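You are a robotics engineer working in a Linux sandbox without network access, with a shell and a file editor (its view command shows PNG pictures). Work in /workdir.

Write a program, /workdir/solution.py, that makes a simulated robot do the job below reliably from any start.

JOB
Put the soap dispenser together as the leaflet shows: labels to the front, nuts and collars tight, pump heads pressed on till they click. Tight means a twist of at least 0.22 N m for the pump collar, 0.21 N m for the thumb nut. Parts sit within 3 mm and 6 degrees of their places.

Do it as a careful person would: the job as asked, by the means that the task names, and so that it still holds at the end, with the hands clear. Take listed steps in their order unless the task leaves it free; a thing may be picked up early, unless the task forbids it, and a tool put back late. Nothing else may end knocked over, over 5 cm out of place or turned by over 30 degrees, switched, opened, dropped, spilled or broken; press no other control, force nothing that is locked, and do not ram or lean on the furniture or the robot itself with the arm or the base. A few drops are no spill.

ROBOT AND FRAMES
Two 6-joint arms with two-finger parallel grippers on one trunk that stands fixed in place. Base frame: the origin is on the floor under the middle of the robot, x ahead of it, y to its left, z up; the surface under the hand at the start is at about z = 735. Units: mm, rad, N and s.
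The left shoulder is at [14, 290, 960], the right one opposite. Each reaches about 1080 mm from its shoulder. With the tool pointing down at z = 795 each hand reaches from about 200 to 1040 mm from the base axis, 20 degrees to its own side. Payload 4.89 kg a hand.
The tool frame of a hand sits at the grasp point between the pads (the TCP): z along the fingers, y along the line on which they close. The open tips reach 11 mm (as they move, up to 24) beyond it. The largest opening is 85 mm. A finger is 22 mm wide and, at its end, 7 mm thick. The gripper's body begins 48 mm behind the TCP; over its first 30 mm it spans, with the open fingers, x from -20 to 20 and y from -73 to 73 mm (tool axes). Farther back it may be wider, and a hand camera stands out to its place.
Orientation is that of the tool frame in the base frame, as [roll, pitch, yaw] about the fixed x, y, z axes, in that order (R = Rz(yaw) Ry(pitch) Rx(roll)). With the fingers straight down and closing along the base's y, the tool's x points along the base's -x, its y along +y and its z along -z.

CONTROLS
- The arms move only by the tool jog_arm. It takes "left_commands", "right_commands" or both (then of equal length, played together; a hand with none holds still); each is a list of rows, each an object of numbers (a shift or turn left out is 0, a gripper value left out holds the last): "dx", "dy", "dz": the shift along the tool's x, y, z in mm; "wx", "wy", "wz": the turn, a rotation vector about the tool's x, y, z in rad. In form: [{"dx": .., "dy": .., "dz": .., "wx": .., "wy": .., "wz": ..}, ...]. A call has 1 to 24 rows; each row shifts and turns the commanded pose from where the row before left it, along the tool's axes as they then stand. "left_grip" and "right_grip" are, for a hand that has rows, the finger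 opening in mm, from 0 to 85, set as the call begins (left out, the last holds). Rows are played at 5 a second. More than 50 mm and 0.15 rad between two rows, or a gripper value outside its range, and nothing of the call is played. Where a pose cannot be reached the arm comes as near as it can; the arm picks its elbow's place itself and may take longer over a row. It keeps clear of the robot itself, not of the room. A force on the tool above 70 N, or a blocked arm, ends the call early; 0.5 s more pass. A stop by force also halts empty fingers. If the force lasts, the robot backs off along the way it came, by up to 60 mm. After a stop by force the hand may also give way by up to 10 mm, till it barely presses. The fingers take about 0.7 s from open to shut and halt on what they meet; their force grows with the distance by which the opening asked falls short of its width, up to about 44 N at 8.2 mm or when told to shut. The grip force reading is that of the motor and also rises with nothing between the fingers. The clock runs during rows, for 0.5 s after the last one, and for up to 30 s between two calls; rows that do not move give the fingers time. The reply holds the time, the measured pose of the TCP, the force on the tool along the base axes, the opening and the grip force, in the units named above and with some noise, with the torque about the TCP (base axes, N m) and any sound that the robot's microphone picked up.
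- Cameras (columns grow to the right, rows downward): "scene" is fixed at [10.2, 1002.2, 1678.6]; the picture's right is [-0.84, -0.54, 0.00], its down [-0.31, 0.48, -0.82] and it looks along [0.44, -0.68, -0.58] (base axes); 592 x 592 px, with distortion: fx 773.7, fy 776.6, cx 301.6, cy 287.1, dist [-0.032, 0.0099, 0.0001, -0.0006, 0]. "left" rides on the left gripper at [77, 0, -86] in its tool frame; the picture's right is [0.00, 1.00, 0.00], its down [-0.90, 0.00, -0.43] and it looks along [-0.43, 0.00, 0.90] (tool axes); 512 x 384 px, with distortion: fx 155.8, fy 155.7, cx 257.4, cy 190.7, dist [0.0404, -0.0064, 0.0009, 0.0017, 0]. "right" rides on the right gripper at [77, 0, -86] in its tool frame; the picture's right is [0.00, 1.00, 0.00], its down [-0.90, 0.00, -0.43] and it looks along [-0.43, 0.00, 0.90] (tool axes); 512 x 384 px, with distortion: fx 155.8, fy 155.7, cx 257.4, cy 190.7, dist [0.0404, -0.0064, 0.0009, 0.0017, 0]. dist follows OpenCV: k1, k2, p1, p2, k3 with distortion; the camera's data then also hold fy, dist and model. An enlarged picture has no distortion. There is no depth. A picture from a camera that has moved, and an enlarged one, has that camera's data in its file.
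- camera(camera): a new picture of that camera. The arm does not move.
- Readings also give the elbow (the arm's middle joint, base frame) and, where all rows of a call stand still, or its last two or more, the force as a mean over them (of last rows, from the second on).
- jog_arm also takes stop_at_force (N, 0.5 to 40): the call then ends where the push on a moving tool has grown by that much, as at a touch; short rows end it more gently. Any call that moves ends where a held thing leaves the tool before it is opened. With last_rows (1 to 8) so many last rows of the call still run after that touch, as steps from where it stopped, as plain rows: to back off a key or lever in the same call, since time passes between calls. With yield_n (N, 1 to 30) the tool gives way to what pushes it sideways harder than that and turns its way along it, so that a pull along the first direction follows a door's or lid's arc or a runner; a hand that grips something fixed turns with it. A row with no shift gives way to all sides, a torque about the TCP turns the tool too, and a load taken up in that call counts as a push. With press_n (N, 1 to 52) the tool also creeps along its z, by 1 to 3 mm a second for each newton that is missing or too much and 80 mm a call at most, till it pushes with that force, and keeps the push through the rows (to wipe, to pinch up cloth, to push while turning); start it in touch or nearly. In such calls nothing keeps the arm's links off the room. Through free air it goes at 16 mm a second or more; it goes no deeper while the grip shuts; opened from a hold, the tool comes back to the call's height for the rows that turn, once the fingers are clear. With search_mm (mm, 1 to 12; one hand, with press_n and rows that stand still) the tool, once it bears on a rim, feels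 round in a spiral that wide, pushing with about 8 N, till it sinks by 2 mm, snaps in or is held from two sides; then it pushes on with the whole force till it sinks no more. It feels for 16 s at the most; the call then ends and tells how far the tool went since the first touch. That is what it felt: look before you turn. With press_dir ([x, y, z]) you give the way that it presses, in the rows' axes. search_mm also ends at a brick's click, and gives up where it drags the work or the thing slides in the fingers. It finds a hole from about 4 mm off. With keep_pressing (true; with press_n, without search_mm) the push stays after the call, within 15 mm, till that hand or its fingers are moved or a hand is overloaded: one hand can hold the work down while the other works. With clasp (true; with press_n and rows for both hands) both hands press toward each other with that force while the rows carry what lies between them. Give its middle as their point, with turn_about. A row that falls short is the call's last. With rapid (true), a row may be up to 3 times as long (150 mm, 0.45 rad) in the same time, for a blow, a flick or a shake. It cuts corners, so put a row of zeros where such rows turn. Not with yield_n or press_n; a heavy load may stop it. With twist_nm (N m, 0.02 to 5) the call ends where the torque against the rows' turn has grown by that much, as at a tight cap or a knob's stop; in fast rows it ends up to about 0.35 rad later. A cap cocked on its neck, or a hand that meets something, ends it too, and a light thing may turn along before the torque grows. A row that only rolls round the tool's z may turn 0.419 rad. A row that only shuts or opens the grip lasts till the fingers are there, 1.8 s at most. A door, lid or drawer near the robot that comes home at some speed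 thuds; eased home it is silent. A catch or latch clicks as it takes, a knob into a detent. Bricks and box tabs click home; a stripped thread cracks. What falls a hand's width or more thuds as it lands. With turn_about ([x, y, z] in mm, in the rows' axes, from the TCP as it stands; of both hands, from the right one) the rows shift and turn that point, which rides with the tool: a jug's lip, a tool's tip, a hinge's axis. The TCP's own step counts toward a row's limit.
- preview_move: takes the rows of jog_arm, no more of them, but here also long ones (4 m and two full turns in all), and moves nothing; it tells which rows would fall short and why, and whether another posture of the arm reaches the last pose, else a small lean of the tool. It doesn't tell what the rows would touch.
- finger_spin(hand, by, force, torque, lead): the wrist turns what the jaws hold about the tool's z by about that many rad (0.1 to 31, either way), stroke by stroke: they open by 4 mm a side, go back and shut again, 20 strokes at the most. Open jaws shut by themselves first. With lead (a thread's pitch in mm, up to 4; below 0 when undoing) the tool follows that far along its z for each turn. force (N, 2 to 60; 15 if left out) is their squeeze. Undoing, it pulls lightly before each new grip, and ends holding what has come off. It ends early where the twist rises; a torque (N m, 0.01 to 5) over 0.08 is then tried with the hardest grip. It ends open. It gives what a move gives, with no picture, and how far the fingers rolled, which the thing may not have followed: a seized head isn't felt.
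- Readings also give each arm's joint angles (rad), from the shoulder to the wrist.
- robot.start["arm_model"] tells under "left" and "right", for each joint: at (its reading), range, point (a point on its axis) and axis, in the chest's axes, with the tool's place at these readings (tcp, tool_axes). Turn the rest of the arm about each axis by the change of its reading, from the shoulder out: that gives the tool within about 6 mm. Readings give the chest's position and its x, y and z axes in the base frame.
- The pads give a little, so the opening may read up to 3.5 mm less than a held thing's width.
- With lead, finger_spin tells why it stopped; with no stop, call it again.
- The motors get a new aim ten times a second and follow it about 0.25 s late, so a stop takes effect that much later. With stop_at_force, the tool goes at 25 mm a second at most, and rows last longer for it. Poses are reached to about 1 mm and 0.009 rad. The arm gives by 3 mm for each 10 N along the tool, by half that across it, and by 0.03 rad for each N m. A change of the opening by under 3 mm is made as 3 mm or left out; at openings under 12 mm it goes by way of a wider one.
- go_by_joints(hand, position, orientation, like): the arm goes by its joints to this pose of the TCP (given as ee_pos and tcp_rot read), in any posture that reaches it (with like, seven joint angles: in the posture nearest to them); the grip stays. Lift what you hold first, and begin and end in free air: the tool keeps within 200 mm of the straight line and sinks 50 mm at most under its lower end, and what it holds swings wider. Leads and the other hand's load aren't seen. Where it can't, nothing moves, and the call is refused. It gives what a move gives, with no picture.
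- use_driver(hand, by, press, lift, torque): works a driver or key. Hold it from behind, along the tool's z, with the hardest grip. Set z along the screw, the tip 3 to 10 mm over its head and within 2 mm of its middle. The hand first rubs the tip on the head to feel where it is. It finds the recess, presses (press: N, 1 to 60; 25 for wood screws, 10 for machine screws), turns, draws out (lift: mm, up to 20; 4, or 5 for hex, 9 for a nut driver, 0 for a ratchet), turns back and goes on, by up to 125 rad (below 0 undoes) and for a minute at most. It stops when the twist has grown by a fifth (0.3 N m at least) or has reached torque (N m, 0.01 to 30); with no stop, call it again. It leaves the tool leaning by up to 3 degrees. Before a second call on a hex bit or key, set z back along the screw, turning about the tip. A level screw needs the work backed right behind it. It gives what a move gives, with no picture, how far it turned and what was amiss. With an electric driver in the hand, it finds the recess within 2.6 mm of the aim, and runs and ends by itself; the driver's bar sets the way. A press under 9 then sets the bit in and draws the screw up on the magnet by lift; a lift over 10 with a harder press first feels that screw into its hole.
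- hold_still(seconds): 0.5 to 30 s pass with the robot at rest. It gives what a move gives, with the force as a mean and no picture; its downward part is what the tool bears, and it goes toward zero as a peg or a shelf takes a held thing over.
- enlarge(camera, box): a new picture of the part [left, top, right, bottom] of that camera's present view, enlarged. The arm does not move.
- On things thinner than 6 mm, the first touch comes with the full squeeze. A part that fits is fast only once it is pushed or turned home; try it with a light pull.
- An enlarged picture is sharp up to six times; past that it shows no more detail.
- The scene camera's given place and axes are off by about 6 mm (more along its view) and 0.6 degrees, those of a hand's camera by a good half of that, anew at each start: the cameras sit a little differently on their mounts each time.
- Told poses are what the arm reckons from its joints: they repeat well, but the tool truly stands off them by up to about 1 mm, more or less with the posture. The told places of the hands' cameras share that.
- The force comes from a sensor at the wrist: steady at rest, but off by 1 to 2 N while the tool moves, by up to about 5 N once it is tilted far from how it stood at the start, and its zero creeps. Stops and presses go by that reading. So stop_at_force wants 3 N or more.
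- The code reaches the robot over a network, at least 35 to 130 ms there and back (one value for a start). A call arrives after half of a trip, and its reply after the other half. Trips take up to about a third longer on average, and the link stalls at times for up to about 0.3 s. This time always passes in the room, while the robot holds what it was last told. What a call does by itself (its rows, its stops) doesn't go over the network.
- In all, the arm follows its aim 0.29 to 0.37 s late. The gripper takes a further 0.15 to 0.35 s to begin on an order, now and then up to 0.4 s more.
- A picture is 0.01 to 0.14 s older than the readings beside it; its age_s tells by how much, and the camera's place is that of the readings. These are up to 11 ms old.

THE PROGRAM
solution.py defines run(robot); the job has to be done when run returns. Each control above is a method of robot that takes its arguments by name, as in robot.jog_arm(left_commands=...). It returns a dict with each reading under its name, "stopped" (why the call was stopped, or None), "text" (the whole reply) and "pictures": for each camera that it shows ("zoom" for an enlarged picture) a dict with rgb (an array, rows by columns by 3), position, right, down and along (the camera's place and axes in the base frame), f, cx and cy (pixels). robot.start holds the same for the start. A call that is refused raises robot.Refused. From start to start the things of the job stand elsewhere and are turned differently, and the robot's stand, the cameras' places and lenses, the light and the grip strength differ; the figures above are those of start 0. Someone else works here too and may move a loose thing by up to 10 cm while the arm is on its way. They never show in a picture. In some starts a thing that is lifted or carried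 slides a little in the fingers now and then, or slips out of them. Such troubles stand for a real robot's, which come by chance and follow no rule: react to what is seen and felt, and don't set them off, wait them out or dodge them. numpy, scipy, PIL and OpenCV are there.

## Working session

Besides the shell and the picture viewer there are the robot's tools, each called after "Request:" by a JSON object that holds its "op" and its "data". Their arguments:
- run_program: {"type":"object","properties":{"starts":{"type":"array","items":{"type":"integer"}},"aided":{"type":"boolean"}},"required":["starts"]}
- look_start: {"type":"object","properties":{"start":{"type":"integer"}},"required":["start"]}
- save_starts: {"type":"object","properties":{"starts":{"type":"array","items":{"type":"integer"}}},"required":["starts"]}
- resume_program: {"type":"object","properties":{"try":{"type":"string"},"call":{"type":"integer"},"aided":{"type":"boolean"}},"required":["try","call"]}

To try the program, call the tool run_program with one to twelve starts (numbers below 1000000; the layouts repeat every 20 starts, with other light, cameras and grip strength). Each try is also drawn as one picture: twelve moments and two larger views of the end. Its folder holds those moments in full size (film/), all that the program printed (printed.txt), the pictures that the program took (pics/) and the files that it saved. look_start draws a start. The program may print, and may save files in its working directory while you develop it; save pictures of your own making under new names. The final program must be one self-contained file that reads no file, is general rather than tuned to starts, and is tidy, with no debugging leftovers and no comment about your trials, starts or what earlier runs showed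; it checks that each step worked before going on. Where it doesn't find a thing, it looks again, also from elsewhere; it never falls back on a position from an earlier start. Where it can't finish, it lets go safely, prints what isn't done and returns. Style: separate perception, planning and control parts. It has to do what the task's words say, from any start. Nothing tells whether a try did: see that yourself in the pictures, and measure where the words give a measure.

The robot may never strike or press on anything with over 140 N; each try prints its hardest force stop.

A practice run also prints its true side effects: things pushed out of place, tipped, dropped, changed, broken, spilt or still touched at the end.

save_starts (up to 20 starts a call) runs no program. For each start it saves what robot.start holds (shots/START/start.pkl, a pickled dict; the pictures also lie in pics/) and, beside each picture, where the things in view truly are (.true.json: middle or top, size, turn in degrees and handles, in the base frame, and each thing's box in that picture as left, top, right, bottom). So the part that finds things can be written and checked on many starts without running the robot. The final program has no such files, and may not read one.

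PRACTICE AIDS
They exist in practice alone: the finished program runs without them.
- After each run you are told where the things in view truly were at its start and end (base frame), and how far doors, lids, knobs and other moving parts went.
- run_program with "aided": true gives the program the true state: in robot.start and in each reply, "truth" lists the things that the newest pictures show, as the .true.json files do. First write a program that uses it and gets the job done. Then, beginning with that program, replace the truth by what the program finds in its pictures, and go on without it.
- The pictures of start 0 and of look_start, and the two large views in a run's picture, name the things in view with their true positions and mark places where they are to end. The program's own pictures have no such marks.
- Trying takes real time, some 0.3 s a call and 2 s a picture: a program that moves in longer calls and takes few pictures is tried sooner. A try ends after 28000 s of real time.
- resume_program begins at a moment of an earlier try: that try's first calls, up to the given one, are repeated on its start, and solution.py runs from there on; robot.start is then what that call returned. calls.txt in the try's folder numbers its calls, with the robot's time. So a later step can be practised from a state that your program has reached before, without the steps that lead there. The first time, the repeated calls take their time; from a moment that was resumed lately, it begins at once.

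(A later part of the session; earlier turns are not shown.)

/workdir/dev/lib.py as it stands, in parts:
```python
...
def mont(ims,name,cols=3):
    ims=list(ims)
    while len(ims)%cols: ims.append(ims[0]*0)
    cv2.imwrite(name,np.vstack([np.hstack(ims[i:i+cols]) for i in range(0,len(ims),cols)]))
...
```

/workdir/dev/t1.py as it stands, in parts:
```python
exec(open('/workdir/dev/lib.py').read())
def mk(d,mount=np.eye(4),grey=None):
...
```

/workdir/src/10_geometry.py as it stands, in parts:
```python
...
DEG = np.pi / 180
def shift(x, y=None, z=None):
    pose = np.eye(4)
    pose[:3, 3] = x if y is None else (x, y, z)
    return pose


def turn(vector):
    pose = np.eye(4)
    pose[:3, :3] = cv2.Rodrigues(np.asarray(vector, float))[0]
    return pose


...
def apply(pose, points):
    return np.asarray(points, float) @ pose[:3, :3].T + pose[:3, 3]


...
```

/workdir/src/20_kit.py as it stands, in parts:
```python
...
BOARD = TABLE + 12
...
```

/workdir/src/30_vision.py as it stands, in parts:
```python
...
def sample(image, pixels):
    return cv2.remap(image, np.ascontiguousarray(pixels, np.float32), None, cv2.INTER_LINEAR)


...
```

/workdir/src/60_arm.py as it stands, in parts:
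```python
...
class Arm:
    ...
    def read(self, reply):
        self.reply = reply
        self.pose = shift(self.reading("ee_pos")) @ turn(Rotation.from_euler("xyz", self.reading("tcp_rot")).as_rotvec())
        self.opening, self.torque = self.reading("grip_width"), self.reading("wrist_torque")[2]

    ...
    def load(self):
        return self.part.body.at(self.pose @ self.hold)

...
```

```bash
cd /workdir && cat src/50_planning.py src/60_arm.py src/70_scout.py
```

```text
# =============================================================================
# Planning: reach, grasps, viewpoints and routes
# =============================================================================

HOVER = 50         # distance from which a part or a seat is looked at before the hand closes in
ROLL_LIMIT = 2.92
HOME = np.array([330, 345, TABLE + 345])  # of the left hand; a hand waits there while the other one works
CAMERA = np.array([77, 0, -86])
SIGHTS = unit(np.array([(-0.3, 0, 1), (-0.2, 0.7, 1), (-0.2, -0.7, 1)]))  # in the tool's frame, clear of the fingers


class Setback(Exception):
    """A step didn't work; it may be tried again."""


class GiveUp(Exception):
    """The job can't be finished."""


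class Chain:
    """The kinematics of one arm, in its elbow-up posture."""

    def __init__(self, model, chest):
        points, axes = apply(chest, model["point"]), np.array(model["axis"]) @ chest[:3, :3].T
        self.base, self.mirror = points[0], -np.sign(axes[0, 2])
        self.upper, self.fore = (length(np.cross(points[b] - points[a], axes[1])) for a, b in ((1, 3), (3, 4)))
        self.offset = (points[6] - points[0]) @ axes[1]
        self.wrist = abs((points[6] - points[5]) @ axes[5])
        self.hand = abs((apply(chest, model["tcp"]) - points[5]) @ axes[6])
        self.home = shift(HOME * (1, self.mirror, 1)) @ DOWN
        self.other_arm = Shape([Box((HOME + (-260, 40, 270)) * (1, -self.mirror, 1), (640, 240, 600))])

    def solve(self, poses):
        """For tool poses: the elbow's bend (0 if out of reach), the wrist's roll and points along the links."""
        forward, along = poses[..., :3, 0], poses[..., :3, 2]
        centre = poses[..., :3, 3] - self.hand * along - self.base
        azimuth = np.arctan2(centre[..., 1], centre[..., 0]) - np.arcsin(
            np.clip(self.offset / length(centre[..., :2]), -1, 1))
        out = np.stack([np.cos(azimuth), np.sin(azimuth), 0 * azimuth], -1)
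        axis = np.cross(Z, out)
        link = unit(np.cross(along, axis))
        joint = centre - self.wrist * link - self.offset * axis
        bend = np.arccos(np.clip(
            (dot(joint, joint) - self.upper ** 2 - self.fore ** 2) / (2 * self.upper * self.fore), -1, 1))
        lean = np.arctan2(dot(joint, out), joint[..., 2]) - np.arctan2(
            self.fore * np.sin(bend), self.upper + self.fore * np.cos(bend))
        elbow = self.upper * (np.sin(lean)[..., None] * out + np.cos(lean)[..., None] * Z)
        roll = np.arctan2(self.mirror * dot(np.cross(link, forward), along), -dot(link, forward))
        links = [centre - self.wrist * link] + [joint + share * (elbow - joint) for share in (0, 0.2, 0.4)]
        return bend, roll, self.base + np.stack(links, -2)

    def strain(self, poses):
        """How awkward the poses are; infinite where they can't be taken."""
        bend, roll, _ = self.solve(poses)
        tilt = np.arccos(np.clip(-poses[..., 2, 2], -1, 1))
        own_side = self.mirror * poses[..., 1, 3] > np.minimum(300 - 0.9 * poses[..., 0, 3], -20)
        possible = (bend > 0.3) & (bend < 2.6) & (abs(roll) < ROLL_LIMIT) & (tilt < 1.05) & own_side
        return np.where(possible, 1.5 * tilt + 0.12 * abs(roll) + 2 * np.maximum(0.6 - bend, 0), np.inf)

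    def roll(self, pose):
        return float(self.solve(pose)[1])

    def rolled(self, pose, roll):
        return pose @ turn(self.mirror * (self.roll(pose) - roll) * Z)

    def within_reach(self, pose):
        """The pose, drawn toward the shoulder as far as it takes to reach it."""
        roll = self.roll(pose)
        for _ in range(40):
            if self.solve(pose)[0] > 0.28:
                break
            pose = shift(5 * unit((self.base - origin(pose)) * (1, 1, 0))) @ pose
        return self.rolled(pose, roll)

    def line(self, start, end, step):
        """Poses along a straight line, with the wrist rolling the way that its limits allow."""
        tilt, rolls = turn_of(swing(start[:3, 2], end[:3, 2])), (self.roll(start), self.roll(end))
        way = origin(end) - origin(start)

        def at(share):
            pose = placed(turn(share * tilt) @ start, origin(start) + share * way)
            return self.rolled(pose, np.interp(share, (0, 1), rolls))

        count = int(length(way) / step) + 1
        while True:
            poses = [at(index / count) for index in range(count + 1)]
            turning = max(gap(a, b)[1] for a, b in itertools.pairwise(poses))
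            if turning < 0.145 or count > 200:
                return poses[1:]
            count = int(count * turning / 0.14) + 1

    def room(self, poses, balls, obstacles):
        """For each pose, the clearance of the points among the balls, and that of the true balls and the links."""
        spots = balls[:, :3] @ poses[:, :3, :3].transpose(0, 2, 1) + poses[:, None, :3, 3]
        gaps, links = (np.minimum(obstacles.distance(points), self.other_arm.distance(points))
                       for points in (spots, self.solve(poses)[2]))
        gaps, bulky = gaps - balls[:, 3], balls[:, 3] > 0
        return gaps[:, ~bulky].min(1), np.minimum(gaps[:, bulky].min(1), links.min(1) - 70)


class Transfer(NamedTuple):
    side: str
    grasp: Grasp
    goal: np.ndarray
    cost: float


class Planner:
    def __init__(self, world, chains):
        self.world, self.chains = world, chains

    def grasp_costs(self, chain, kind, poses, lift, obstacles=None, usable=True):
        """By pose of the part and by grasp, how hard it is to come, hold the part there and go."""
        tools = poses[:, None] @ np.array([grasp.tool for grasp in kind.grasps])
        stations = (tools, tools @ shift(-HOVER * Z), raised(tools, lift))
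        costs = np.where(usable, np.max([chain.strain(station) for station in stations], axis=0), np.inf)
        levers = (poses @ shift(kind.shape.middle * Z))[:, None, :3, 3] - (tools @ shift(15 * Z))[..., :3, 3]
        costs += np.maximum(abs(dot(np.cross(levers, Z), tools[..., :3, 1])) - 15, 0) / 8
        known = {}
        for index in zip(*np.nonzero(np.isfinite(costs))) if obstacles else ():
            key = (np.round(tools[index], 2) + 0.0).tobytes()
            if key not in known:
                known[key] = self.crowding(chain, tools[index], kind.grasps[index[1]], obstacles)
            costs[index] += known[key]
        return costs

    @staticmethod
    def crowding(chain, tool, grasp, obstacles):
        depths = (fingertip(grasp.opening - SLACK) - fingertip(grasp.opening), -HOVER / 2)
        poses = np.array([tool @ shift(depth * Z) for depth in depths])
        fingers, bulk = (gaps.min() for gaps in chain.room(poses, hand_balls(grasp.opening), obstacles))
        return 2 / (fingers + 1) + 8 / (bulk + 3) if fingers > 0.3 and bulk > 0 else np.inf

    def transfer(self, part, goals, onward=0.0):
        """The best way to take a part from where it is to one of the goals; None if there is none."""
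        kind, best = part.kind, None
        here, there = self.world.obstacles(), self.world.obstacles(part)
        for side, chain in self.chains.items():
            taking = self.grasp_costs(chain, kind, part.pose[None], kind.entry + 15, here)
            leaving = self.grasp_costs(chain, kind, goals, kind.entry + HOVER, there, np.isfinite(taking))
            costs = 0.7 * taking + leaving + [grasp.cost for grasp in kind.grasps] + np.reshape(onward, (-1, 1))
            goal, grasp = np.unravel_index(costs.argmin(), costs.shape)
            if costs[goal, grasp] < (best.cost if best else np.inf):
                best = Transfer(side, kind.grasps[grasp], goals[goal], costs[goal, grasp])
        return best

    def resting_places(self, part):
        """Poses in which a part can be set down with room round it, and what speaks against each."""
        kind, world = part.kind, self.world
        if kind.nests:
            taken = [other.pose for other in world.parts if other is not part and other.pose is not None]
            nests = [world.bench.pose @ shift(nest) for nest in kind.nests]
            poses = [nest @ turn(yaw * Z) for nest in nests if all(gap(nest, pose)[0] > 30 for pose in taken)
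                     for yaw in np.radians((0, 180) if kind.looks_alike else ALL_ROUND)]
            return np.reshape(poses, (-1, 4, 4)), np.array([gap(pose, part.pose)[0] / 400 for pose in poses])
        things = merged([Body(FIXTURES, world.bench.pose), *world.bodies(part, world.bench)])
        spots = world.spots(origin(world.bench.pose), 540, 15)
        spots = spots[(np.ptp(world.level(spots[:, None] + lattice(45, 30)), axis=1) == 0) & (spots[:, 0] > TABLE_FRONT)]
        room = np.minimum(things.distance(spots), things.distance(spots + 80 * Z))
        ways = length(spots - part.body.middle) + length(spots - origin(world.bench.pose))
        costs = np.where(room > 45, 200 / np.clip(room, 45, 120) + ways / 400, np.inf)
        chosen = []
        for index in np.argsort(costs)[:np.isfinite(costs).sum()]:
            if len(chosen) < 14 and all(length(spots[index] - spots[other]) > 90 for other in chosen):
                chosen.append(index)
        rests = [turn(yaw * Z) @ resting(kind, up) @ turn(roll * Z) for up in kind.ups for yaw in np.radians(ALL_ROUND[::2])
                 for roll in np.radians(SQUARE[:kind.looks_alike if kind.face and not up[2] else 1])]
        places = [(shift(spots[index]) @ rest, costs[index]) for index in chosen for rest in rests]
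        poses, costs = map(np.array, zip(*places))
        points = np.array([apply(pose, kind.shape.points[::8]) for pose in poses])
        free = (things.distance(points).min(1) > 15) & (np.ptp(world.level(points), axis=1) == 0)
        return poses[free], costs[free]

    def relay(self, part, seat_pose):
        """A move to the resting place from which the part gets to its seat most easily; None if there is none."""
        kind, obstacles = part.kind, self.world.obstacles(part)
        places, costs = self.resting_places(part)
        if not len(places):
            return None
        tables = [self.grasp_costs(chain, kind, places, kind.entry + 25) for chain in self.chains.values()]
        onward = np.full(len(places), np.inf)
        for chain, table in zip(self.chains.values(), tables):
            seating = self.grasp_costs(chain, kind, equivalents(kind, seat_pose), kind.entry + HOVER, obstacles)
            onward = np.minimum(onward, np.where(places[:, 2, 2] > 0.9, (table + seating.min(0)).min(1), np.inf))
        for table in 2 * tables:
            onward = np.minimum(onward, 4 + (table + (table + onward[:, None]).min(0)).min(1))
        useful = np.isfinite(onward)
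        return self.transfer(part, places[useful], (costs + onward)[useful]) if useful.any() else None

    def refuge(self, side, part, grasp, hold):
        """Where a part can be set down as it is held."""
        chain, obstacles = self.chains[side], self.world.obstacles(part)
        places, costs = self.resting_places(part)
        tools = places @ inverse(hold)
        costs = costs + np.maximum(chain.strain(tools), chain.strain(raised(tools, part.kind.entry + HOVER)))
        for index in np.argsort(costs)[:np.isfinite(costs).sum()]:
            if np.isfinite(self.crowding(chain, tools[index], grasp, obstacles)):
                return places[index]
        raise GiveUp(f"there is no place for the {part}")

    def over(self, point, prefer):
        """The arm that can work straight down on a point."""
        poses = np.array([shift(point + height * Z) @ DOWN for height in (0, HOVER)])
        costs = {side: chain.strain(poses).max() + 0.5 * (side != prefer) for side, chain in self.chains.items()}
        if not np.isfinite(min(costs.values())):
            raise Setback("no arm reaches straight down on it")
        return min(costs, key=costs.get)

    def viewpoint(self, point, distance, sight, starts):
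        """The arm, among those with a start given, and its pose to see a point roughly along that sight."""
        turns = [turn(out * Y) @ turn(yaw * Z) @ turn(tilt * Y) @ DOWN for yaw in np.radians(ALL_ROUND[::2])
                 for tilt, out in ((0, 0), (0.3, 0), (-0.3, 0), (-0.6, 0), (0, -0.4))]
        poses = np.array([placed(pose, point - pose[:3, :3] @ (CAMERA + (distance + extra) * ray))
                          for pose in turns for extra in (0, 50, 110) for ray in SIGHTS])
        eyes = poses[:, :3, :3] @ CAMERA + poses[:, :3, 3]
        obstacles, options = self.world.obstacles(), []
        misses = 5 * length(unit(point - eyes) - unit(sight)) + length(point - eyes) / 200
        misses += 0.6 * abs(dot(unit(point - eyes), poses[:, :3, 1]))
        for side, start in starts.items():
            chain = self.chains[side]
            costs = chain.strain(poses) + misses + length(poses[:, :3, 3] - origin(start)) / 600
            for index in np.argsort(costs)[:np.isfinite(costs).sum()]:
                if poses[index, 2, 3] > BOARD + 170 and np.min(chain.room(poses[[index]], hand_balls(85), obstacles)) > 25:
                    options.append((costs[index], side, poses[index]))
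                    break
        if not options:
            raise Setback("no arm gets a view of it")
        return min(options, key=lambda option: option[0])[1:]

    def route(self, side, start, goal, balls, obstacles, step):
        """Poses that lead up, across and down to the goal, well clear of everything."""
        chain = self.chains[side]
        distance, angle = gap(start, goal)
        if distance < 20 and angle < 0.3 and abs(chain.roll(start) - chain.roll(goal)) < 1:
            return chain.line(start, goal, step)
        lowest = max(start[2, 3], goal[2, 3], BOARD + 175 if distance > 120 else 0)
        best_room, best = 0, None
        for level in lowest + np.arange(0, 260, 20):
            corners = [start, *(chain.within_reach(raised(p, level - p[2, 3])) for p in (start, goal)), goal]
            legs = [np.array([a] + chain.line(a, b, 25)) for a, b in itertools.pairwise(corners)]
            up, across, down = (np.minimum(*chain.room(leg, balls, obstacles)) for leg in legs)
            room = min(across.min(), 24 * up.min() / np.clip(up[0], 0.5, 8) if up[0] > 0.5 else 24,
                       24 * down.min() / np.clip(down[-1], 0.5, 8) if down[-1] > 0.5 else 24)
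            if room > best_room and chain.solve(legs[1])[0].min() > 0.15:
                best_room, best = room, corners
            if best_room > 20:
                break
        if best is None:
            raise Setback("there is no free way for the arm")
        return [pose for a, b in itertools.pairwise(best) for pose in chain.line(a, b, step)]
# =============================================================================
# Control: one arm with its hand and camera
# =============================================================================


def row(start, end):
    step = inverse(start) @ end
    return dict(zip(("dx", "dy", "dz", "wx", "wy", "wz"), map(float, (*origin(step), *turn_of(step)))))


class Arm:
    def __init__(self, robot, side):
        self.robot, self.side = robot, side
        chest = shift(robot.start["chest position"])
        self.chain = Chain(robot.start["arm_model"][side], chest)
        self.lens = robot.start["pictures"][side]
        self.mount, self.grey = np.eye(4), None
        self.part = self.grasp = self.hold = None  # what it holds, how, and the part's pose in the tool's frame
        self.read(robot.start)
        self.aim = self.first_pose = self.pose

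    def read(self, reply):
        self.reply = reply
        self.pose = shift(self.reading("ee_pos")) @ turn(Rotation.from_euler("xyz", self.reading("tcp_rot")).as_rotvec())
        self.opening, self.torque = self.reading("grip_width"), self.reading("wrist_torque")[2]

    def reading(self, name):
        return self.reply[f"{self.side}_{name}"]

    @property
    def load(self):
        return self.part.body.at(self.pose @ self.hold)

    def balls(self, opening):
        """Points and balls that cover the hand and its load."""
        balls = hand_balls(round(opening))
        if self.part:
            points = apply(self.hold, self.part.kind.shape.points[::3])
            balls = np.vstack([balls, np.column_stack([points, np.zeros(len(points))])])
        return balls

    def play(self, path, opening=None, **options):
        """Goes through the poses; tells whether it got to the end."""
        if opening is not None:
            options[f"{self.side}_grip"] = float(np.clip(opening, 0, 85))
        for first in range(0, len(path), 24):
            poses = [self.aim, *path[first:first + 24]]
            rows = [row(start, end) for start, end in itertools.pairwise(poses)]
            self.read(self.robot.jog_arm(**{f"{self.side}_commands": rows}, **options))
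            self.aim = self.pose if self.reply["stopped"] else poses[-1]
            if self.part and self.opening < self.grasp.width - 6:
                part, middle, self.part = self.part, self.load.middle, None
                part.lose(middle)
                raise Setback(f"the {part} slipped out of the fingers")
            if self.reply["stopped"]:
                return False
        return True

    def follow(self, path, opening=None):
        """Goes through poses in free air."""
        if not self.play(path, opening):
            raise Setback(f"the {self.side} arm was stopped: {self.reply['stopped']}")
        distance, angle = gap(self.pose, self.aim)
        if distance > 2 or angle > 0.012:
            self.aim = self.pose
        if distance > 10:
            raise Setback(f"the {self.side} arm fell short of its goal")

    def move(self, goal, step=30, opening=None):
        self.follow(self.chain.line(self.aim, goal, step), opening)

    def settle(self, goal):
        """Goes to a pose and trims out what it misses it by; returns that trim, for the moves that follow."""
        self.follow(self.chain.line(self.aim, goal, 20) + [goal])
        trim = shift(origin(goal) - origin(self.pose))
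        self.play([trim @ self.aim])
        return self.aim @ inverse(goal)

    def feel(self, goal, force, step=3):
        """Goes straight toward the goal till it pushes with that force; tells whether it met something."""
        start = self.aim
        if self.play(self.chain.line(start, goal, step), stop_at_force=force):
            return False
        way = origin(goal) - origin(start)
        on_line = between(start, goal, np.clip((origin(self.pose) - origin(start)) @ way / max(way @ way, 1e-6), 0, 1))
        if gap(on_line, self.pose)[0] < 2:
            self.aim = on_line
        return True

    def twist(self, angle, step, lead, torque):
        """Screws the hand forward (lead: mm a radian) till the torque grows by that much; tells whether it never did."""
        count = max(1, int(np.ceil(abs(angle) / step - 1e-6)))
        advance = turn(angle / count * Z) @ shift(angle / count * lead * Z)
        return self.play([self.aim @ np.linalg.matrix_power(advance, index + 1) for index in range(count)], twist_nm=torque)

    def grip(self, opening):
        self.play([self.aim], opening)

    def look(self, point, radius):
        """A picture that is enlarged as far as a ball round the point allows."""
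        lens = self.lens
        offset = apply(self.first_pose @ inverse(self.pose), point) - lens["position"]
        depth = max(offset @ lens["along"], 30)
        slope = np.array([offset @ lens["right"], offset @ lens["down"]]) / depth
        size = np.array(lens["rgb"].shape[1::-1])
        half = size * np.clip(lens["f"] * radius / depth * np.sqrt(1 + slope @ slope) / size[1], 1 / 12, 1 / 2)
        centre = np.clip(lens["f"] * slope + (lens["cx"], lens["cy"]), half, size - half)
        reply = self.robot.enlarge(camera=self.side, box=[float(edge) for edge in (*centre - half, *centre + half)])
        view = View(reply["pictures"]["zoom"], self.mount, self.grey, [Body(hand_shape(round(self.opening)), self.pose)])
        self.grey = view.grey
        return view
# =============================================================================
# Control: moving about and looking round
# =============================================================================

CALIBRATION_VIEWS = (  # the hand's yaw, the bar's place in the tool's frame, and how much of it is looked at
    (-1.7, (-38, 50, 170), 150), (0, (-38, 70, 170), 150), (0, (-38, -70, 170), 150), (1.7, (-38, -50, 170), 150),
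    (np.pi, (0, 0, 95), 70), (0, (0, 0, 95), 70))
SURVEY = {"left": ((0, 100), (-330, -30), (-380, 170)), "right": ((280, 80),)}  # in the bench's frame
USUAL_AREAS = {STAND: (0, 120, 110), BOTTLE: (-350, 50, 350), NUT: (-300, 40, 200), COLLAR: (-300, 40, 200)}
OTHER_AREA = (300, 70, 170)
WHOLE_TABLE = [(x, y) for x in (-540, -280, -20, 240, 480) for y in (-180, 170)]


class Scout:
    """Takes the arms from place to place, one at a time, and keeps the world model up to date."""

    def __init__(self, robot):
        self.world = World()
        self.arms = {side: Arm(robot, side) for side in ("left", "right")}
        self.planner = Planner(self.world, {side: arm.chain for side, arm in self.arms.items()})

    def travel(self, arm, goal, opening=None):
        for other in self.arms.values():
            if other is not arm and goal is not arm.chain.home and gap(other.pose, other.chain.home)[0] > 20:
                self.travel(other, other.chain.home)
        balls = arm.balls(max(arm.opening, opening or 0))
        route = self.planner.route(arm.side, arm.aim, goal, balls, self.world.obstacles(arm.part), 35 if arm.part else 48)
        arm.follow(route, opening)

    def view(self, point, radius, distance=230, sight=(0.3, 0, -1), sides=("left", "right")):
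        """Takes an empty hand to where it sees the point, and looks."""
        starts = {side: self.arms[side].pose for side in sides}
        side, pose = self.planner.viewpoint(point, distance, np.array(sight, float), starts)
        arm = self.arms[side]
        self.travel(arm, pose, None if arm.part else 85)
        return arm.look(point, radius)

    def overview(self, x, y, sides=("left", "right")):
        return self.view(apply(self.world.bench.pose, (x, y, 0)), 265, 430, (0.2, 0, -1), sides)

    def survey(self):
        """Calibrates both cameras on the lock bar, then finds the bench and all that lies in its usual area."""
        world, views = self.world, []
        for side, arm in self.arms.items():
            self.calibrate(arm)
            if world.bench.pose is None:
                level = placed(world.bar.pose, np.r_[world.bar.pose[:2, 3], BOARD])
                world.bench.pose = level if level[0, 1] > 0 else level @ turn(np.pi * Z)
            views += [self.overview(x, y, [side]) for x, y in SURVEY[side]]
        world.follow(world.bench, [views[0], views[-1]])
        for part in world.missing:
            x, y, reach = USUAL_AREAS.get(part.kind, OTHER_AREA)
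            centre = apply(world.bench.pose, (x, y, 0))
            near = [view for view in views if length((origin(view.pose) - centre)[:2]) < reach + 120]
            if near:
                world.discover(part, near, centre, reach, part.kind.ups if part.kind is BOTTLE else part.kind.ups[:1])
        for part in world.missing:
            self.search(part)

    def calibrate(self, arm):
        """Finds out how the camera sits on the hand from views of the lock bar, which is flat and sharp-edged."""
        mirror, bar = arm.chain.mirror, self.world.bar
        for x, y in ((600, 200), (560, 0), (680, 300), (500, -100)):
            self.travel(arm, shift(x, y * mirror, TABLE + 395) @ turn(-0.15 * Y) @ DOWN, 85)
            view = arm.look(np.array([x, y * mirror, BOARD]), 1000)
            spots = (x, 0, BOARD + BAR.nests[0][2]) + lattice(330, BAR.grain)
            rough = candidates(view, BAR, bar.body.at(np.eye(4)), spots, ())
            match = polish([view], bar.body, rough, BAR.grain, (), 8, 0.7)[0]
            if match.score < BAR.clear:
                continue
            views = []
            for yaw, seen_at, radius in CALIBRATION_VIEWS:
                hand = turn(mirror * yaw * Z) @ DOWN
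                self.travel(arm, placed(hand, origin(match.pose) - hand[:3, :3] @ seen_at))
                views.append(arm.look(origin(match.pose), radius))
            mount, body = calibrate(views, bar.body.at(match.pose))
            if all(score([view], body) > BAR.clear for view in views):
                arm.mount, bar.pose = arm.mount @ mount, body.pose
                return
        raise Setback("the lock bar wasn't found")

    def search(self, part):
        """Looks for a part where it went missing, from several sides, and then all over the table."""
        world = self.world
        if part.lost_at is not None:
            centre, views = np.r_[part.lost_at[:2], BOARD], []
            for sights in (((0.25, 0.3, -1), (0.25, -0.3, -1)), ((-0.3, 0, -1),)):
                views += [self.view(centre, 200, 340, sight) for sight in sights]
                if world.discover(part, views, centre, 180, part.kind.ups):
                    return
        for x, y in WHOLE_TABLE:
            views = [self.overview(x + offset, y) for offset in (-70, 70)]
            if world.discover(part, views, apply(world.bench.pose, (x, y, 0)), 260, part.kind.ups):
                return
        raise GiveUp(f"the {part} is nowhere to be seen")

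    def find_front(self, part):
        """Looks at an upright part from its sides till its front is known."""
        for attempt in range(5):
            if part.front_known:
                return
            normals = [-part.side(side)[:3, 1] for side in range(part.kind.looks_alike) if side not in part.blank]
            normals.sort(key=lambda normal: normal[0])
            if attempt < 2 and normals[0] @ normals[1] > -0.5:
                facing = normals[0] + normals[1]
            else:
                facing = normals[attempt % len(normals)]
            view = self.view(part.body.middle, 1.6 * part.kind.shape.radius, 240, -unit(facing) - 1.1 * Z)
            if not self.world.follow(part, [view]):
                part.lose(part.body.middle)
                raise Setback(f"the {part} isn't where it was")
        if not part.front_known:
            raise Setback(f"the front of the {part} can't be made out")

    def find_stand(self, arm, point):
        """Updates the stand's pose from where the arm is, and returns a close view of a point on the stand."""
        stand = self.world.stand
        views = [arm.look(stand.body.middle, 170), arm.look(point, 40)]
        if arm.part:
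            for view in views:
                view.blinds.append(arm.load)
        if not self.world.follow_stand(views):
            for sight in ((0.3, 0, -1), (0.2, 0.4, -1), (0.2, -0.4, -1)):
                view = self.view(stand.body.middle, 260, 360, sight, [arm.side])
                view.blinds += [arm.load] if arm.part else []
                if self.world.follow_stand([view]):
                    return None
            raise Setback("the stand can't be made out")
        return views[1]
```

```bash
cd /workdir && ls runs/017_start103 runs/017_start103/film; cat dev/build.py dev/trace.py
```

```text
runs/017_start103:
cal.pkl
calls.txt
film
film.png
ims.pkl
pics
printed.txt
solution.py
states.pkl

runs/017_start103/film:
00_0s.png
01_50s.png
02_82s.png
03_158s.png
04_198s.png
05_283s.png
06_352s.png
07_490s.png
08_610s.png
09_839s.png
10_982s.png
11_1119s.png
import glob,sys,pickle
s='\n\n'.join(open(f).read() for f in sorted(glob.glob('/workdir/src/*.py')))
if sys.argv[1:2]!=['final']:
    s+='\n_RESUME=None\n'
    if len(sys.argv)>2:
        st=pickle.load(open('/workdir/shots/0/start.pkl','rb'))
        s+='_RESUME=%r\n_CALL=%s\n_MODEL=%r\n'%(pickle.dumps(pickle.load(open(sys.argv[1]+'/states.pkl','rb'))[int(sys.argv[2])]),sys.argv[2],pickle.dumps({k:st[k] for k in ('arm_model','chest position')}))
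    s+=open('/workdir/dev/trace.py').read()
compile(s,'solution.py','exec'); open('/workdir/solution.py','w').write(s)


# ---- development trace (not part of the final program) ----
import time as _time, pickle as _pickle, traceback as _tb, os as _os
np.set_printoptions(precision=2, suppress=True, linewidth=200)
_N = [0, 0]; _IMS = []; _T0 = _time.time(); _A = []
def _pp(T): return '(%.1f %.1f %.1f yaw %.1f tilt %.1f)' % (*origin(T), heading(T[:3, 0]) / DEG, angle_between(T[:3, 2], Z) / DEG)
def _draw(v, items, covers, text):
    im = (255 * (v.rgb[:, :, ::-1] / 255.) ** .7).astype(np.uint8).copy()
    for b in items:
        for p in v.project(v.outline(b, covers)[0]): cv2.circle(im, tuple(np.round(p * 16).astype(int)), 8, (0, 0, 255), -1, cv2.LINE_AA, 4)
    _N[1] += 1
    cv2.putText(im, '%d/%d %s' % (_N[1], _N[0], text), (4, 14), 0, .5, (255, 0, 0), 1, cv2.LINE_AA)
    _IMS.append((_N[1], _N[0], text, cv2.imencode('.jpg', im, [1, 85])[1].tobytes()))
    return _N[1]
_TRUTH = []; _LAST = ['']
def _true(kind, b):
    c = [t for t in _TRUTH if kind.name.split()[-1] in t['name'].split()[-1]]
    if not c: return ''
    t = min(c, key=lambda t: length(t['centre'] - b.middle))
    return 'TRUE d%s yaw %s tilt %s' % (t['centre'] - b.middle, t['yaw'], t['tilt'])
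class _Robot:
    def __init__(s, r): s.r = r; s.start = r.start; s.Refused = r.Refused
    def __getattr__(s, name):
        def call(**k):
            r = getattr(s.r, name)(**k); _N[0] += 1
            if name == 'enlarge': _TRUTH[:] = (lambda t: t['things'] if isinstance(t, dict) else t)(r.get('truth') or []) + (_TRUTH if _LAST[0] == 'enlarge' else [])
            _LAST[0] = name
            if name == 'jog_arm':
                a = 'left' if 'left_commands' in k else 'right'
                heard = [l for l in r['text'].split('\n') if 'heard' in l]
                opts = {x.split('_')[-1]: round(y, 2) for x, y in k.items() if 'comm' not in x}
                print('    #%d t%.0f %s n%d %s p%s F%s Mz%.2f w%.1f g%.0f %s %s' % (_N[0], r['time_s'], a[0], len(k[a + '_commands']), opts or '', r[a + '_ee_pos'], r[a + '_contact_force'], r[a + '_wrist_torque'][2], r[a + '_grip_width'], r[a + '_gripper_force'], ('STOP ' + r['stopped'].split('): ')[-1][:50]) if r['stopped'] else '', heard or ''))
            return r
        return call
def _wrap(cls, name, after):
    f = getattr(cls, name)
    def g(self, *a, **k):
        return after(f, self, *a, **k)
    setattr(cls, name, g)
_near = find_near
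def find_near(views, kind, body, covers, reach, yaw_reach, **o):
    m = _near(views, kind, body, covers, reach, yaw_reach, **o)
    n = [_draw(v, [body.at(m.pose)], covers, '%s %.2f' % (kind.name, m.score)) for v in views] if yaw_reach else ''
    print('  near', kind.name, n, 'score %.2f' % m.score, _pp(m.pose), 'moved', origin(m.pose) - origin(body.pose), '%.1f' % (gap(m.pose, body.pose)[1] / DEG), _true(kind, Body(kind.shape, m.pose)))
    return m
_inhand = find_in_hand
def find_in_hand(view, kind, load, tool):
    m = _inhand(view, kind, load, tool)
    print('  inhand', kind.name, _draw(view, [load.at(m.pose)], (), 'hand %s %.2f' % (kind.name, m.score)), 'score %.2f was %.2f' % (m.score, score([view], load, (), .1)), (load.at(m.pose).middle - load.middle) @ tool[:3, :3], turn_of(m.pose @ inverse(load.pose)) @ tool[:3, :3] / DEG, _true(kind, load))
    return m
def _adopt(f, self, part, views, matches):
    r = f(self, part, views, matches)
    if matches: print('  adopt', part, r, [round(m.score, 2) for m in matches[:4]], _pp(part.pose if r else matches[0].pose), [_draw(v, [part.body.at(part.pose if r else matches[0].pose)], (), 'search %s' % part) for v in views] if part.lost_at is not None or not r and len(matches) > 3 else '')
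    return r
_wrap(World, 'adopt', _adopt)
def _say(f, self, *a, **k):
    print(f.__name__.upper(), '#%d' % _N[0], *[_pp(x) if isinstance(x, np.ndarray) and x.shape == (4, 4) else '%s w%d tilt %.0f' % (x.side, x.grasp.width, angle_between(x.grasp.tool[:3, 2], -Z) / DEG) if isinstance(x, Transfer) else (x.kind.name, x.place) if isinstance(x, Seat) else x if isinstance(x, Part) else '' for x in a], 'real %.0f' % (_time.time() - _T0))
    if f.__name__ in ('pick', 'screw', 'press', 'search', 'inspect'): _keep()
    return f(self, *a, **k)
for _n in ('pick', 'mount', 'set_down', 'screw', 'press', 'inspect'):
    if hasattr(Fitter, _n): _wrap(Fitter, _n, _say)
def _play(f, self, path, *a, **k):
    r = f(self, path, *a, **k)
    if r and gap(self.pose, self.aim)[0] > 8 and len(path) > 2: print('  SHORT', _pp(self.aim), _pp(self.pose), [l for l in self.reply['text'].split('\n') if not l.startswith(('left_', 'right_', 'time_s', 'chest'))], self.reading('joint angles'))
    return r
_wrap(Arm, 'play', _play)
_cal = calibrate; _CAL = []
def calibrate(views, body):
    _CAL.append(([dict(rgb=v.rgb, focal=v.focal, centre=v.centre, pose=v.pose.copy(), grey=v.grey, tool=v.blinds[0].pose) for v in views], body.pose))
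    m, b = _cal(views, body); print('  calib', origin(m), turn_of(m) / DEG, _pp(b.pose), [round(score([v], b), 2) for v in views]); _pickle.dump(_CAL, open('cal.pkl', 'wb'))
    return m, b
for _n in ('search',): _wrap(Scout, _n, _say)
_STATES = {}
_SEATS = [s for st in LEAFLET for s in st]
def _keep():
    if not _A: return
    a = _A[0]; w = a.world
    _STATES[_N[0]] = copy.deepcopy(([{**{k: v for k, v in vars(p).items() if k != 'kind'}, 'seat': None if p.seat is None else _SEATS.index(p.seat)} for p in (w.bench, w.stand, *w.parts)], {s: (x.mount, x.grey) for s, x in a.scout.arms.items()}, [_SEATS.index(s) for s in a.done]))
def _init(f, self, robot):
    f(self, robot); _A.append(self)
    if _RESUME:
        parts, arms, done = _pickle.loads(_RESUME); w = self.world; self.done = {_SEATS[i] for i in done}
        for p, d in zip((w.bench, w.stand, *w.parts), parts): vars(p).update(d); p.seat = None if p.seat is None else _SEATS[p.seat]
        for s, x in self.scout.arms.items(): x.mount, x.grey = arms[s]
        self.scout.survey = lambda: None
_wrap(Assembler, '__init__', _init)
_run = run
def run(robot):
    if _RESUME: robot.start['pictures'] = {s: robot.camera(camera=s)['pictures'][s] for s in ('left', 'right')}; robot.start.update(_pickle.loads(_MODEL)); _N[0] = _CALL + 2
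    try: _run(_Robot(robot))
    except BaseException: print(_tb.format_exc())
    _keep()
    _pickle.dump(_IMS, open('ims.pkl', 'wb')); _pickle.dump(_STATES, open('states.pkl', 'wb'))
    print('real %.0f' % (_time.time() - _T0)); print('.' * 2600)
```

View /workdir/runs/017_start103/film.png

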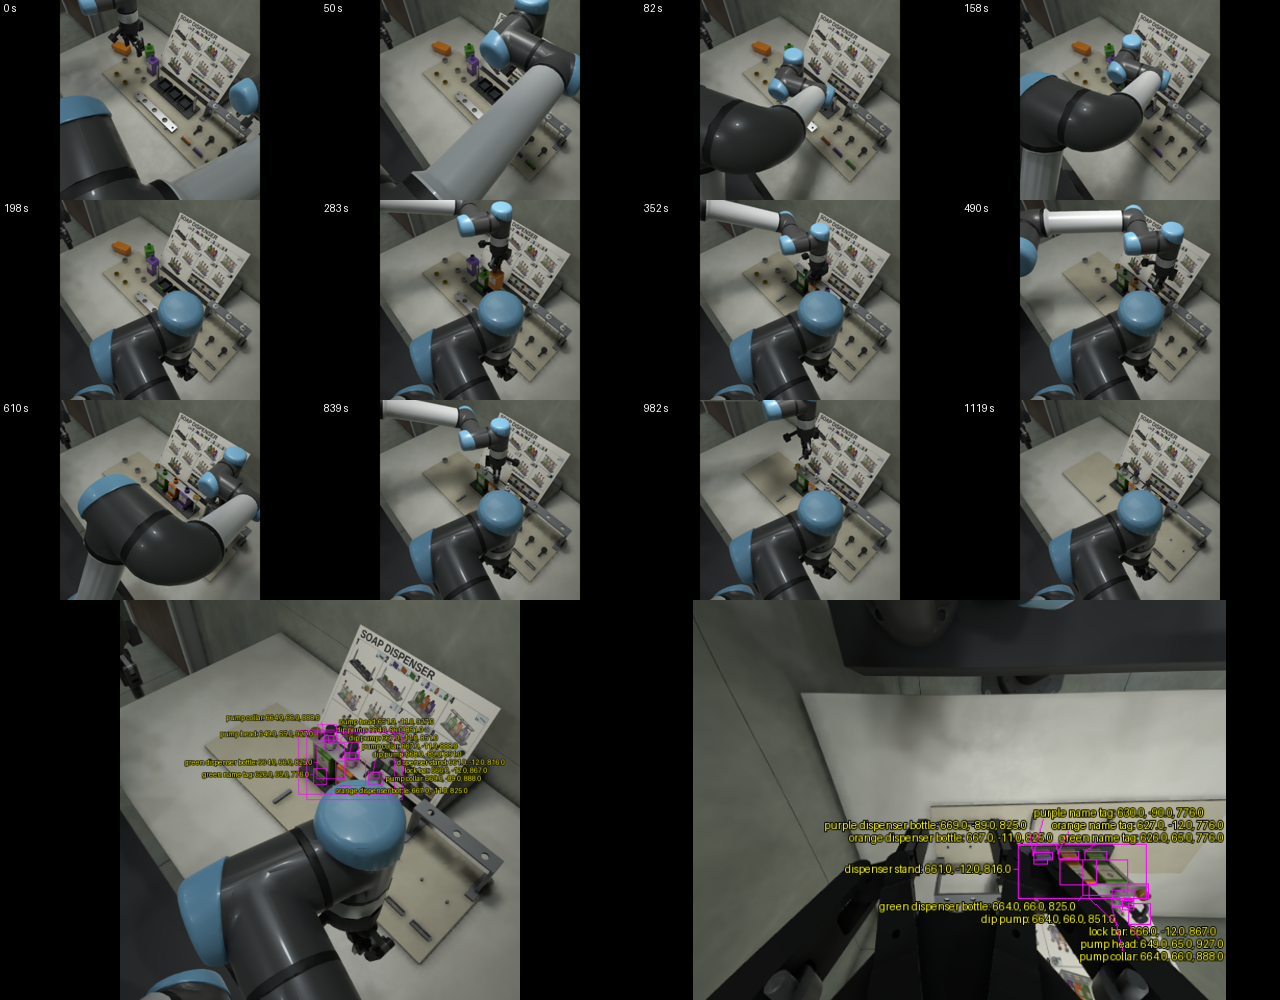

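View /workdir/start0/pics/000_scene.png

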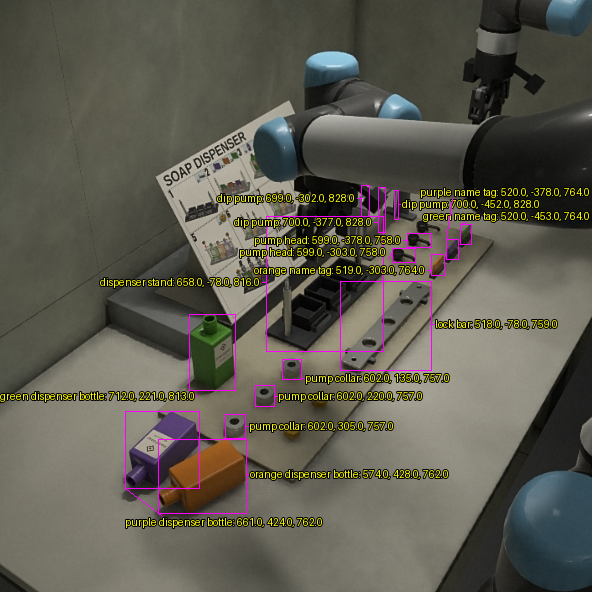

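```bash
cd /workdir && cat dev/lib.py | head -60; cat dev/ims.py; ls viz | head -50; ls shots/3 shots/3/pics; ls runs/017_start103/pics | wc -l
```

```text
import glob,pickle,time,sys
for _f in sorted(glob.glob('/workdir/src/*.py')): exec(compile(open(_f).read(),_f,'exec'))
np.set_printoptions(precision=2,suppress=True,linewidth=200)
def draw(v,items,z=1,g=.7,covers=(),text=''):
    im=cv2.resize((255*(v.rgb[:,:,::-1]/255.)**g).astype(np.uint8),None,fx=z,fy=z,interpolation=cv2.INTER_CUBIC)
    for b in items:
        P,o,_=v.outline(b,covers)
        for p in v.project(P): cv2.circle(im,tuple(np.round(((p+.5)*z-.5)*16).astype(int)),10,(0,0,255),-1,cv2.LINE_AA,4)
    if text: cv2.putText(im,text,(4,14),0,.45,(255,0,0),1,cv2.LINE_AA)
    return im
def mont(ims,name,cols=3):
    ims=list(ims)
    while len(ims)%cols: ims.append(ims[0]*0)
    cv2.imwrite(name,np.vstack([np.hstack(ims[i:i+cols]) for i in range(0,len(ims),cols)]))
def pp(T): return '(%.1f %.1f %.1f | yaw %.1f tilt %.1f)'%(*origin(T),heading(T[:3,0])/DEG,angle_between(T[:3,2],Z)/DEG)
"""ims.py run [numbers | text]: montage of the annotated pictures"""
import sys,pickle,cv2,numpy as np,glob,re
out=[]
for run in sys.argv[1].split(','):
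    I=pickle.load(open(sorted(glob.glob('/workdir/runs/*%s/ims.pkl'%run))[-1],'rb'))
    for a in sys.argv[2:]:
        if re.fullmatch(r'\d+-\d+',a): lo,hi=map(int,a.split('-')); out+=[i for i in I if lo<=i[0]<=hi]
        else: out+=[i for i in I if (i[0]==int(a) if a.isdigit() else re.search(a,i[2]))]
ims=[cv2.imdecode(np.frombuffer(i[3],np.uint8),1) for i in out][:20]; c=min(len(ims),3 if len(ims)<10 else 4)
while len(ims)%c: ims.append(ims[0]*0)
m=np.vstack([np.hstack(ims[i:i+c]) for i in range(0,len(ims),c)])
if c==4: m=cv2.resize(m,None,fx=.8,fy=.8,interpolation=cv2.INTER_AREA)
cv2.imwrite('/workdir/viz/a.png',m)
a.png
b.png
c.png
left.png
m0.png
m12.png
m18.png
m6.png
right.png
shots/3:
pics
start.pkl

shots/3/pics:
000_left.json
000_left.png
000_left.true.json
000_right.json
000_right.png
000_right.true.json
000_scene.json
000_scene.png
000_scene.true.json
302
```

```bash
cd /workdir && cat > dev/leaf.py <<'EOF'
exec(open('/workdir/dev/lib.py').read())
import json
out=[]
for s in range(20):
    st=pickle.load(open(f'shots/{s}/start.pkl','rb'))
    bar=None
    for c in ('scene','left','right'):
        t=json.load(open(f'shots/{s}/pics/000_{c}.true.json'))
        t=t['things'] if isinstance(t,dict) else t
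        for x in t:
            if 'lock bar' in x['name']: bar=x
    if s==0: print(bar)
    c=np.array(bar.get('centre') or bar.get('middle')); yaw=bar['yaw']*DEG
    B=shift(c[0],c[1],BOARD)@turn(yaw*Z)
    if B[0,1]<0: B=B@turn(np.pi*Z)
    F=B@shift(0,299,180)@turn((-0.507,0,0))
    u,v=np.meshgrid(np.linspace(-215,215,430),np.linspace(155,-155,310))
    P=apply(F,np.stack([u,-6+0*u,v],-1))
    best=None
    for cn in ('scene','left','right'):
        p=st['pictures'][cn]; d=P-p['position']; z=d@p['along']
        px=np.stack([d@p['right']/z*p['f']+p['cx'],d@p['down']/z*p['f']+p['cy']],-1)
        im=sample(p['rgb'],px)[:,:,::-1].copy()
        if cn=='scene': best=im
    best=(255*(best/255.)**.7).astype(np.uint8)
    cv2.putText(best,str(s),(380,24),0,.8,(255,0,0),2); out.append(best)
mont(out,'viz/a.png',4)
EOF
python3 dev/leaf.py
```

```text
{'name': 'lock bar', 'centre': [518.0, -78.0, 759.0], 'size': [300.0, 40.0, 5.0], 'yaw': -90.0, 'tilt': 0, 'foot_top_z': [757.0, 762.0], 'box': [310, 156, 438, 174]}
```

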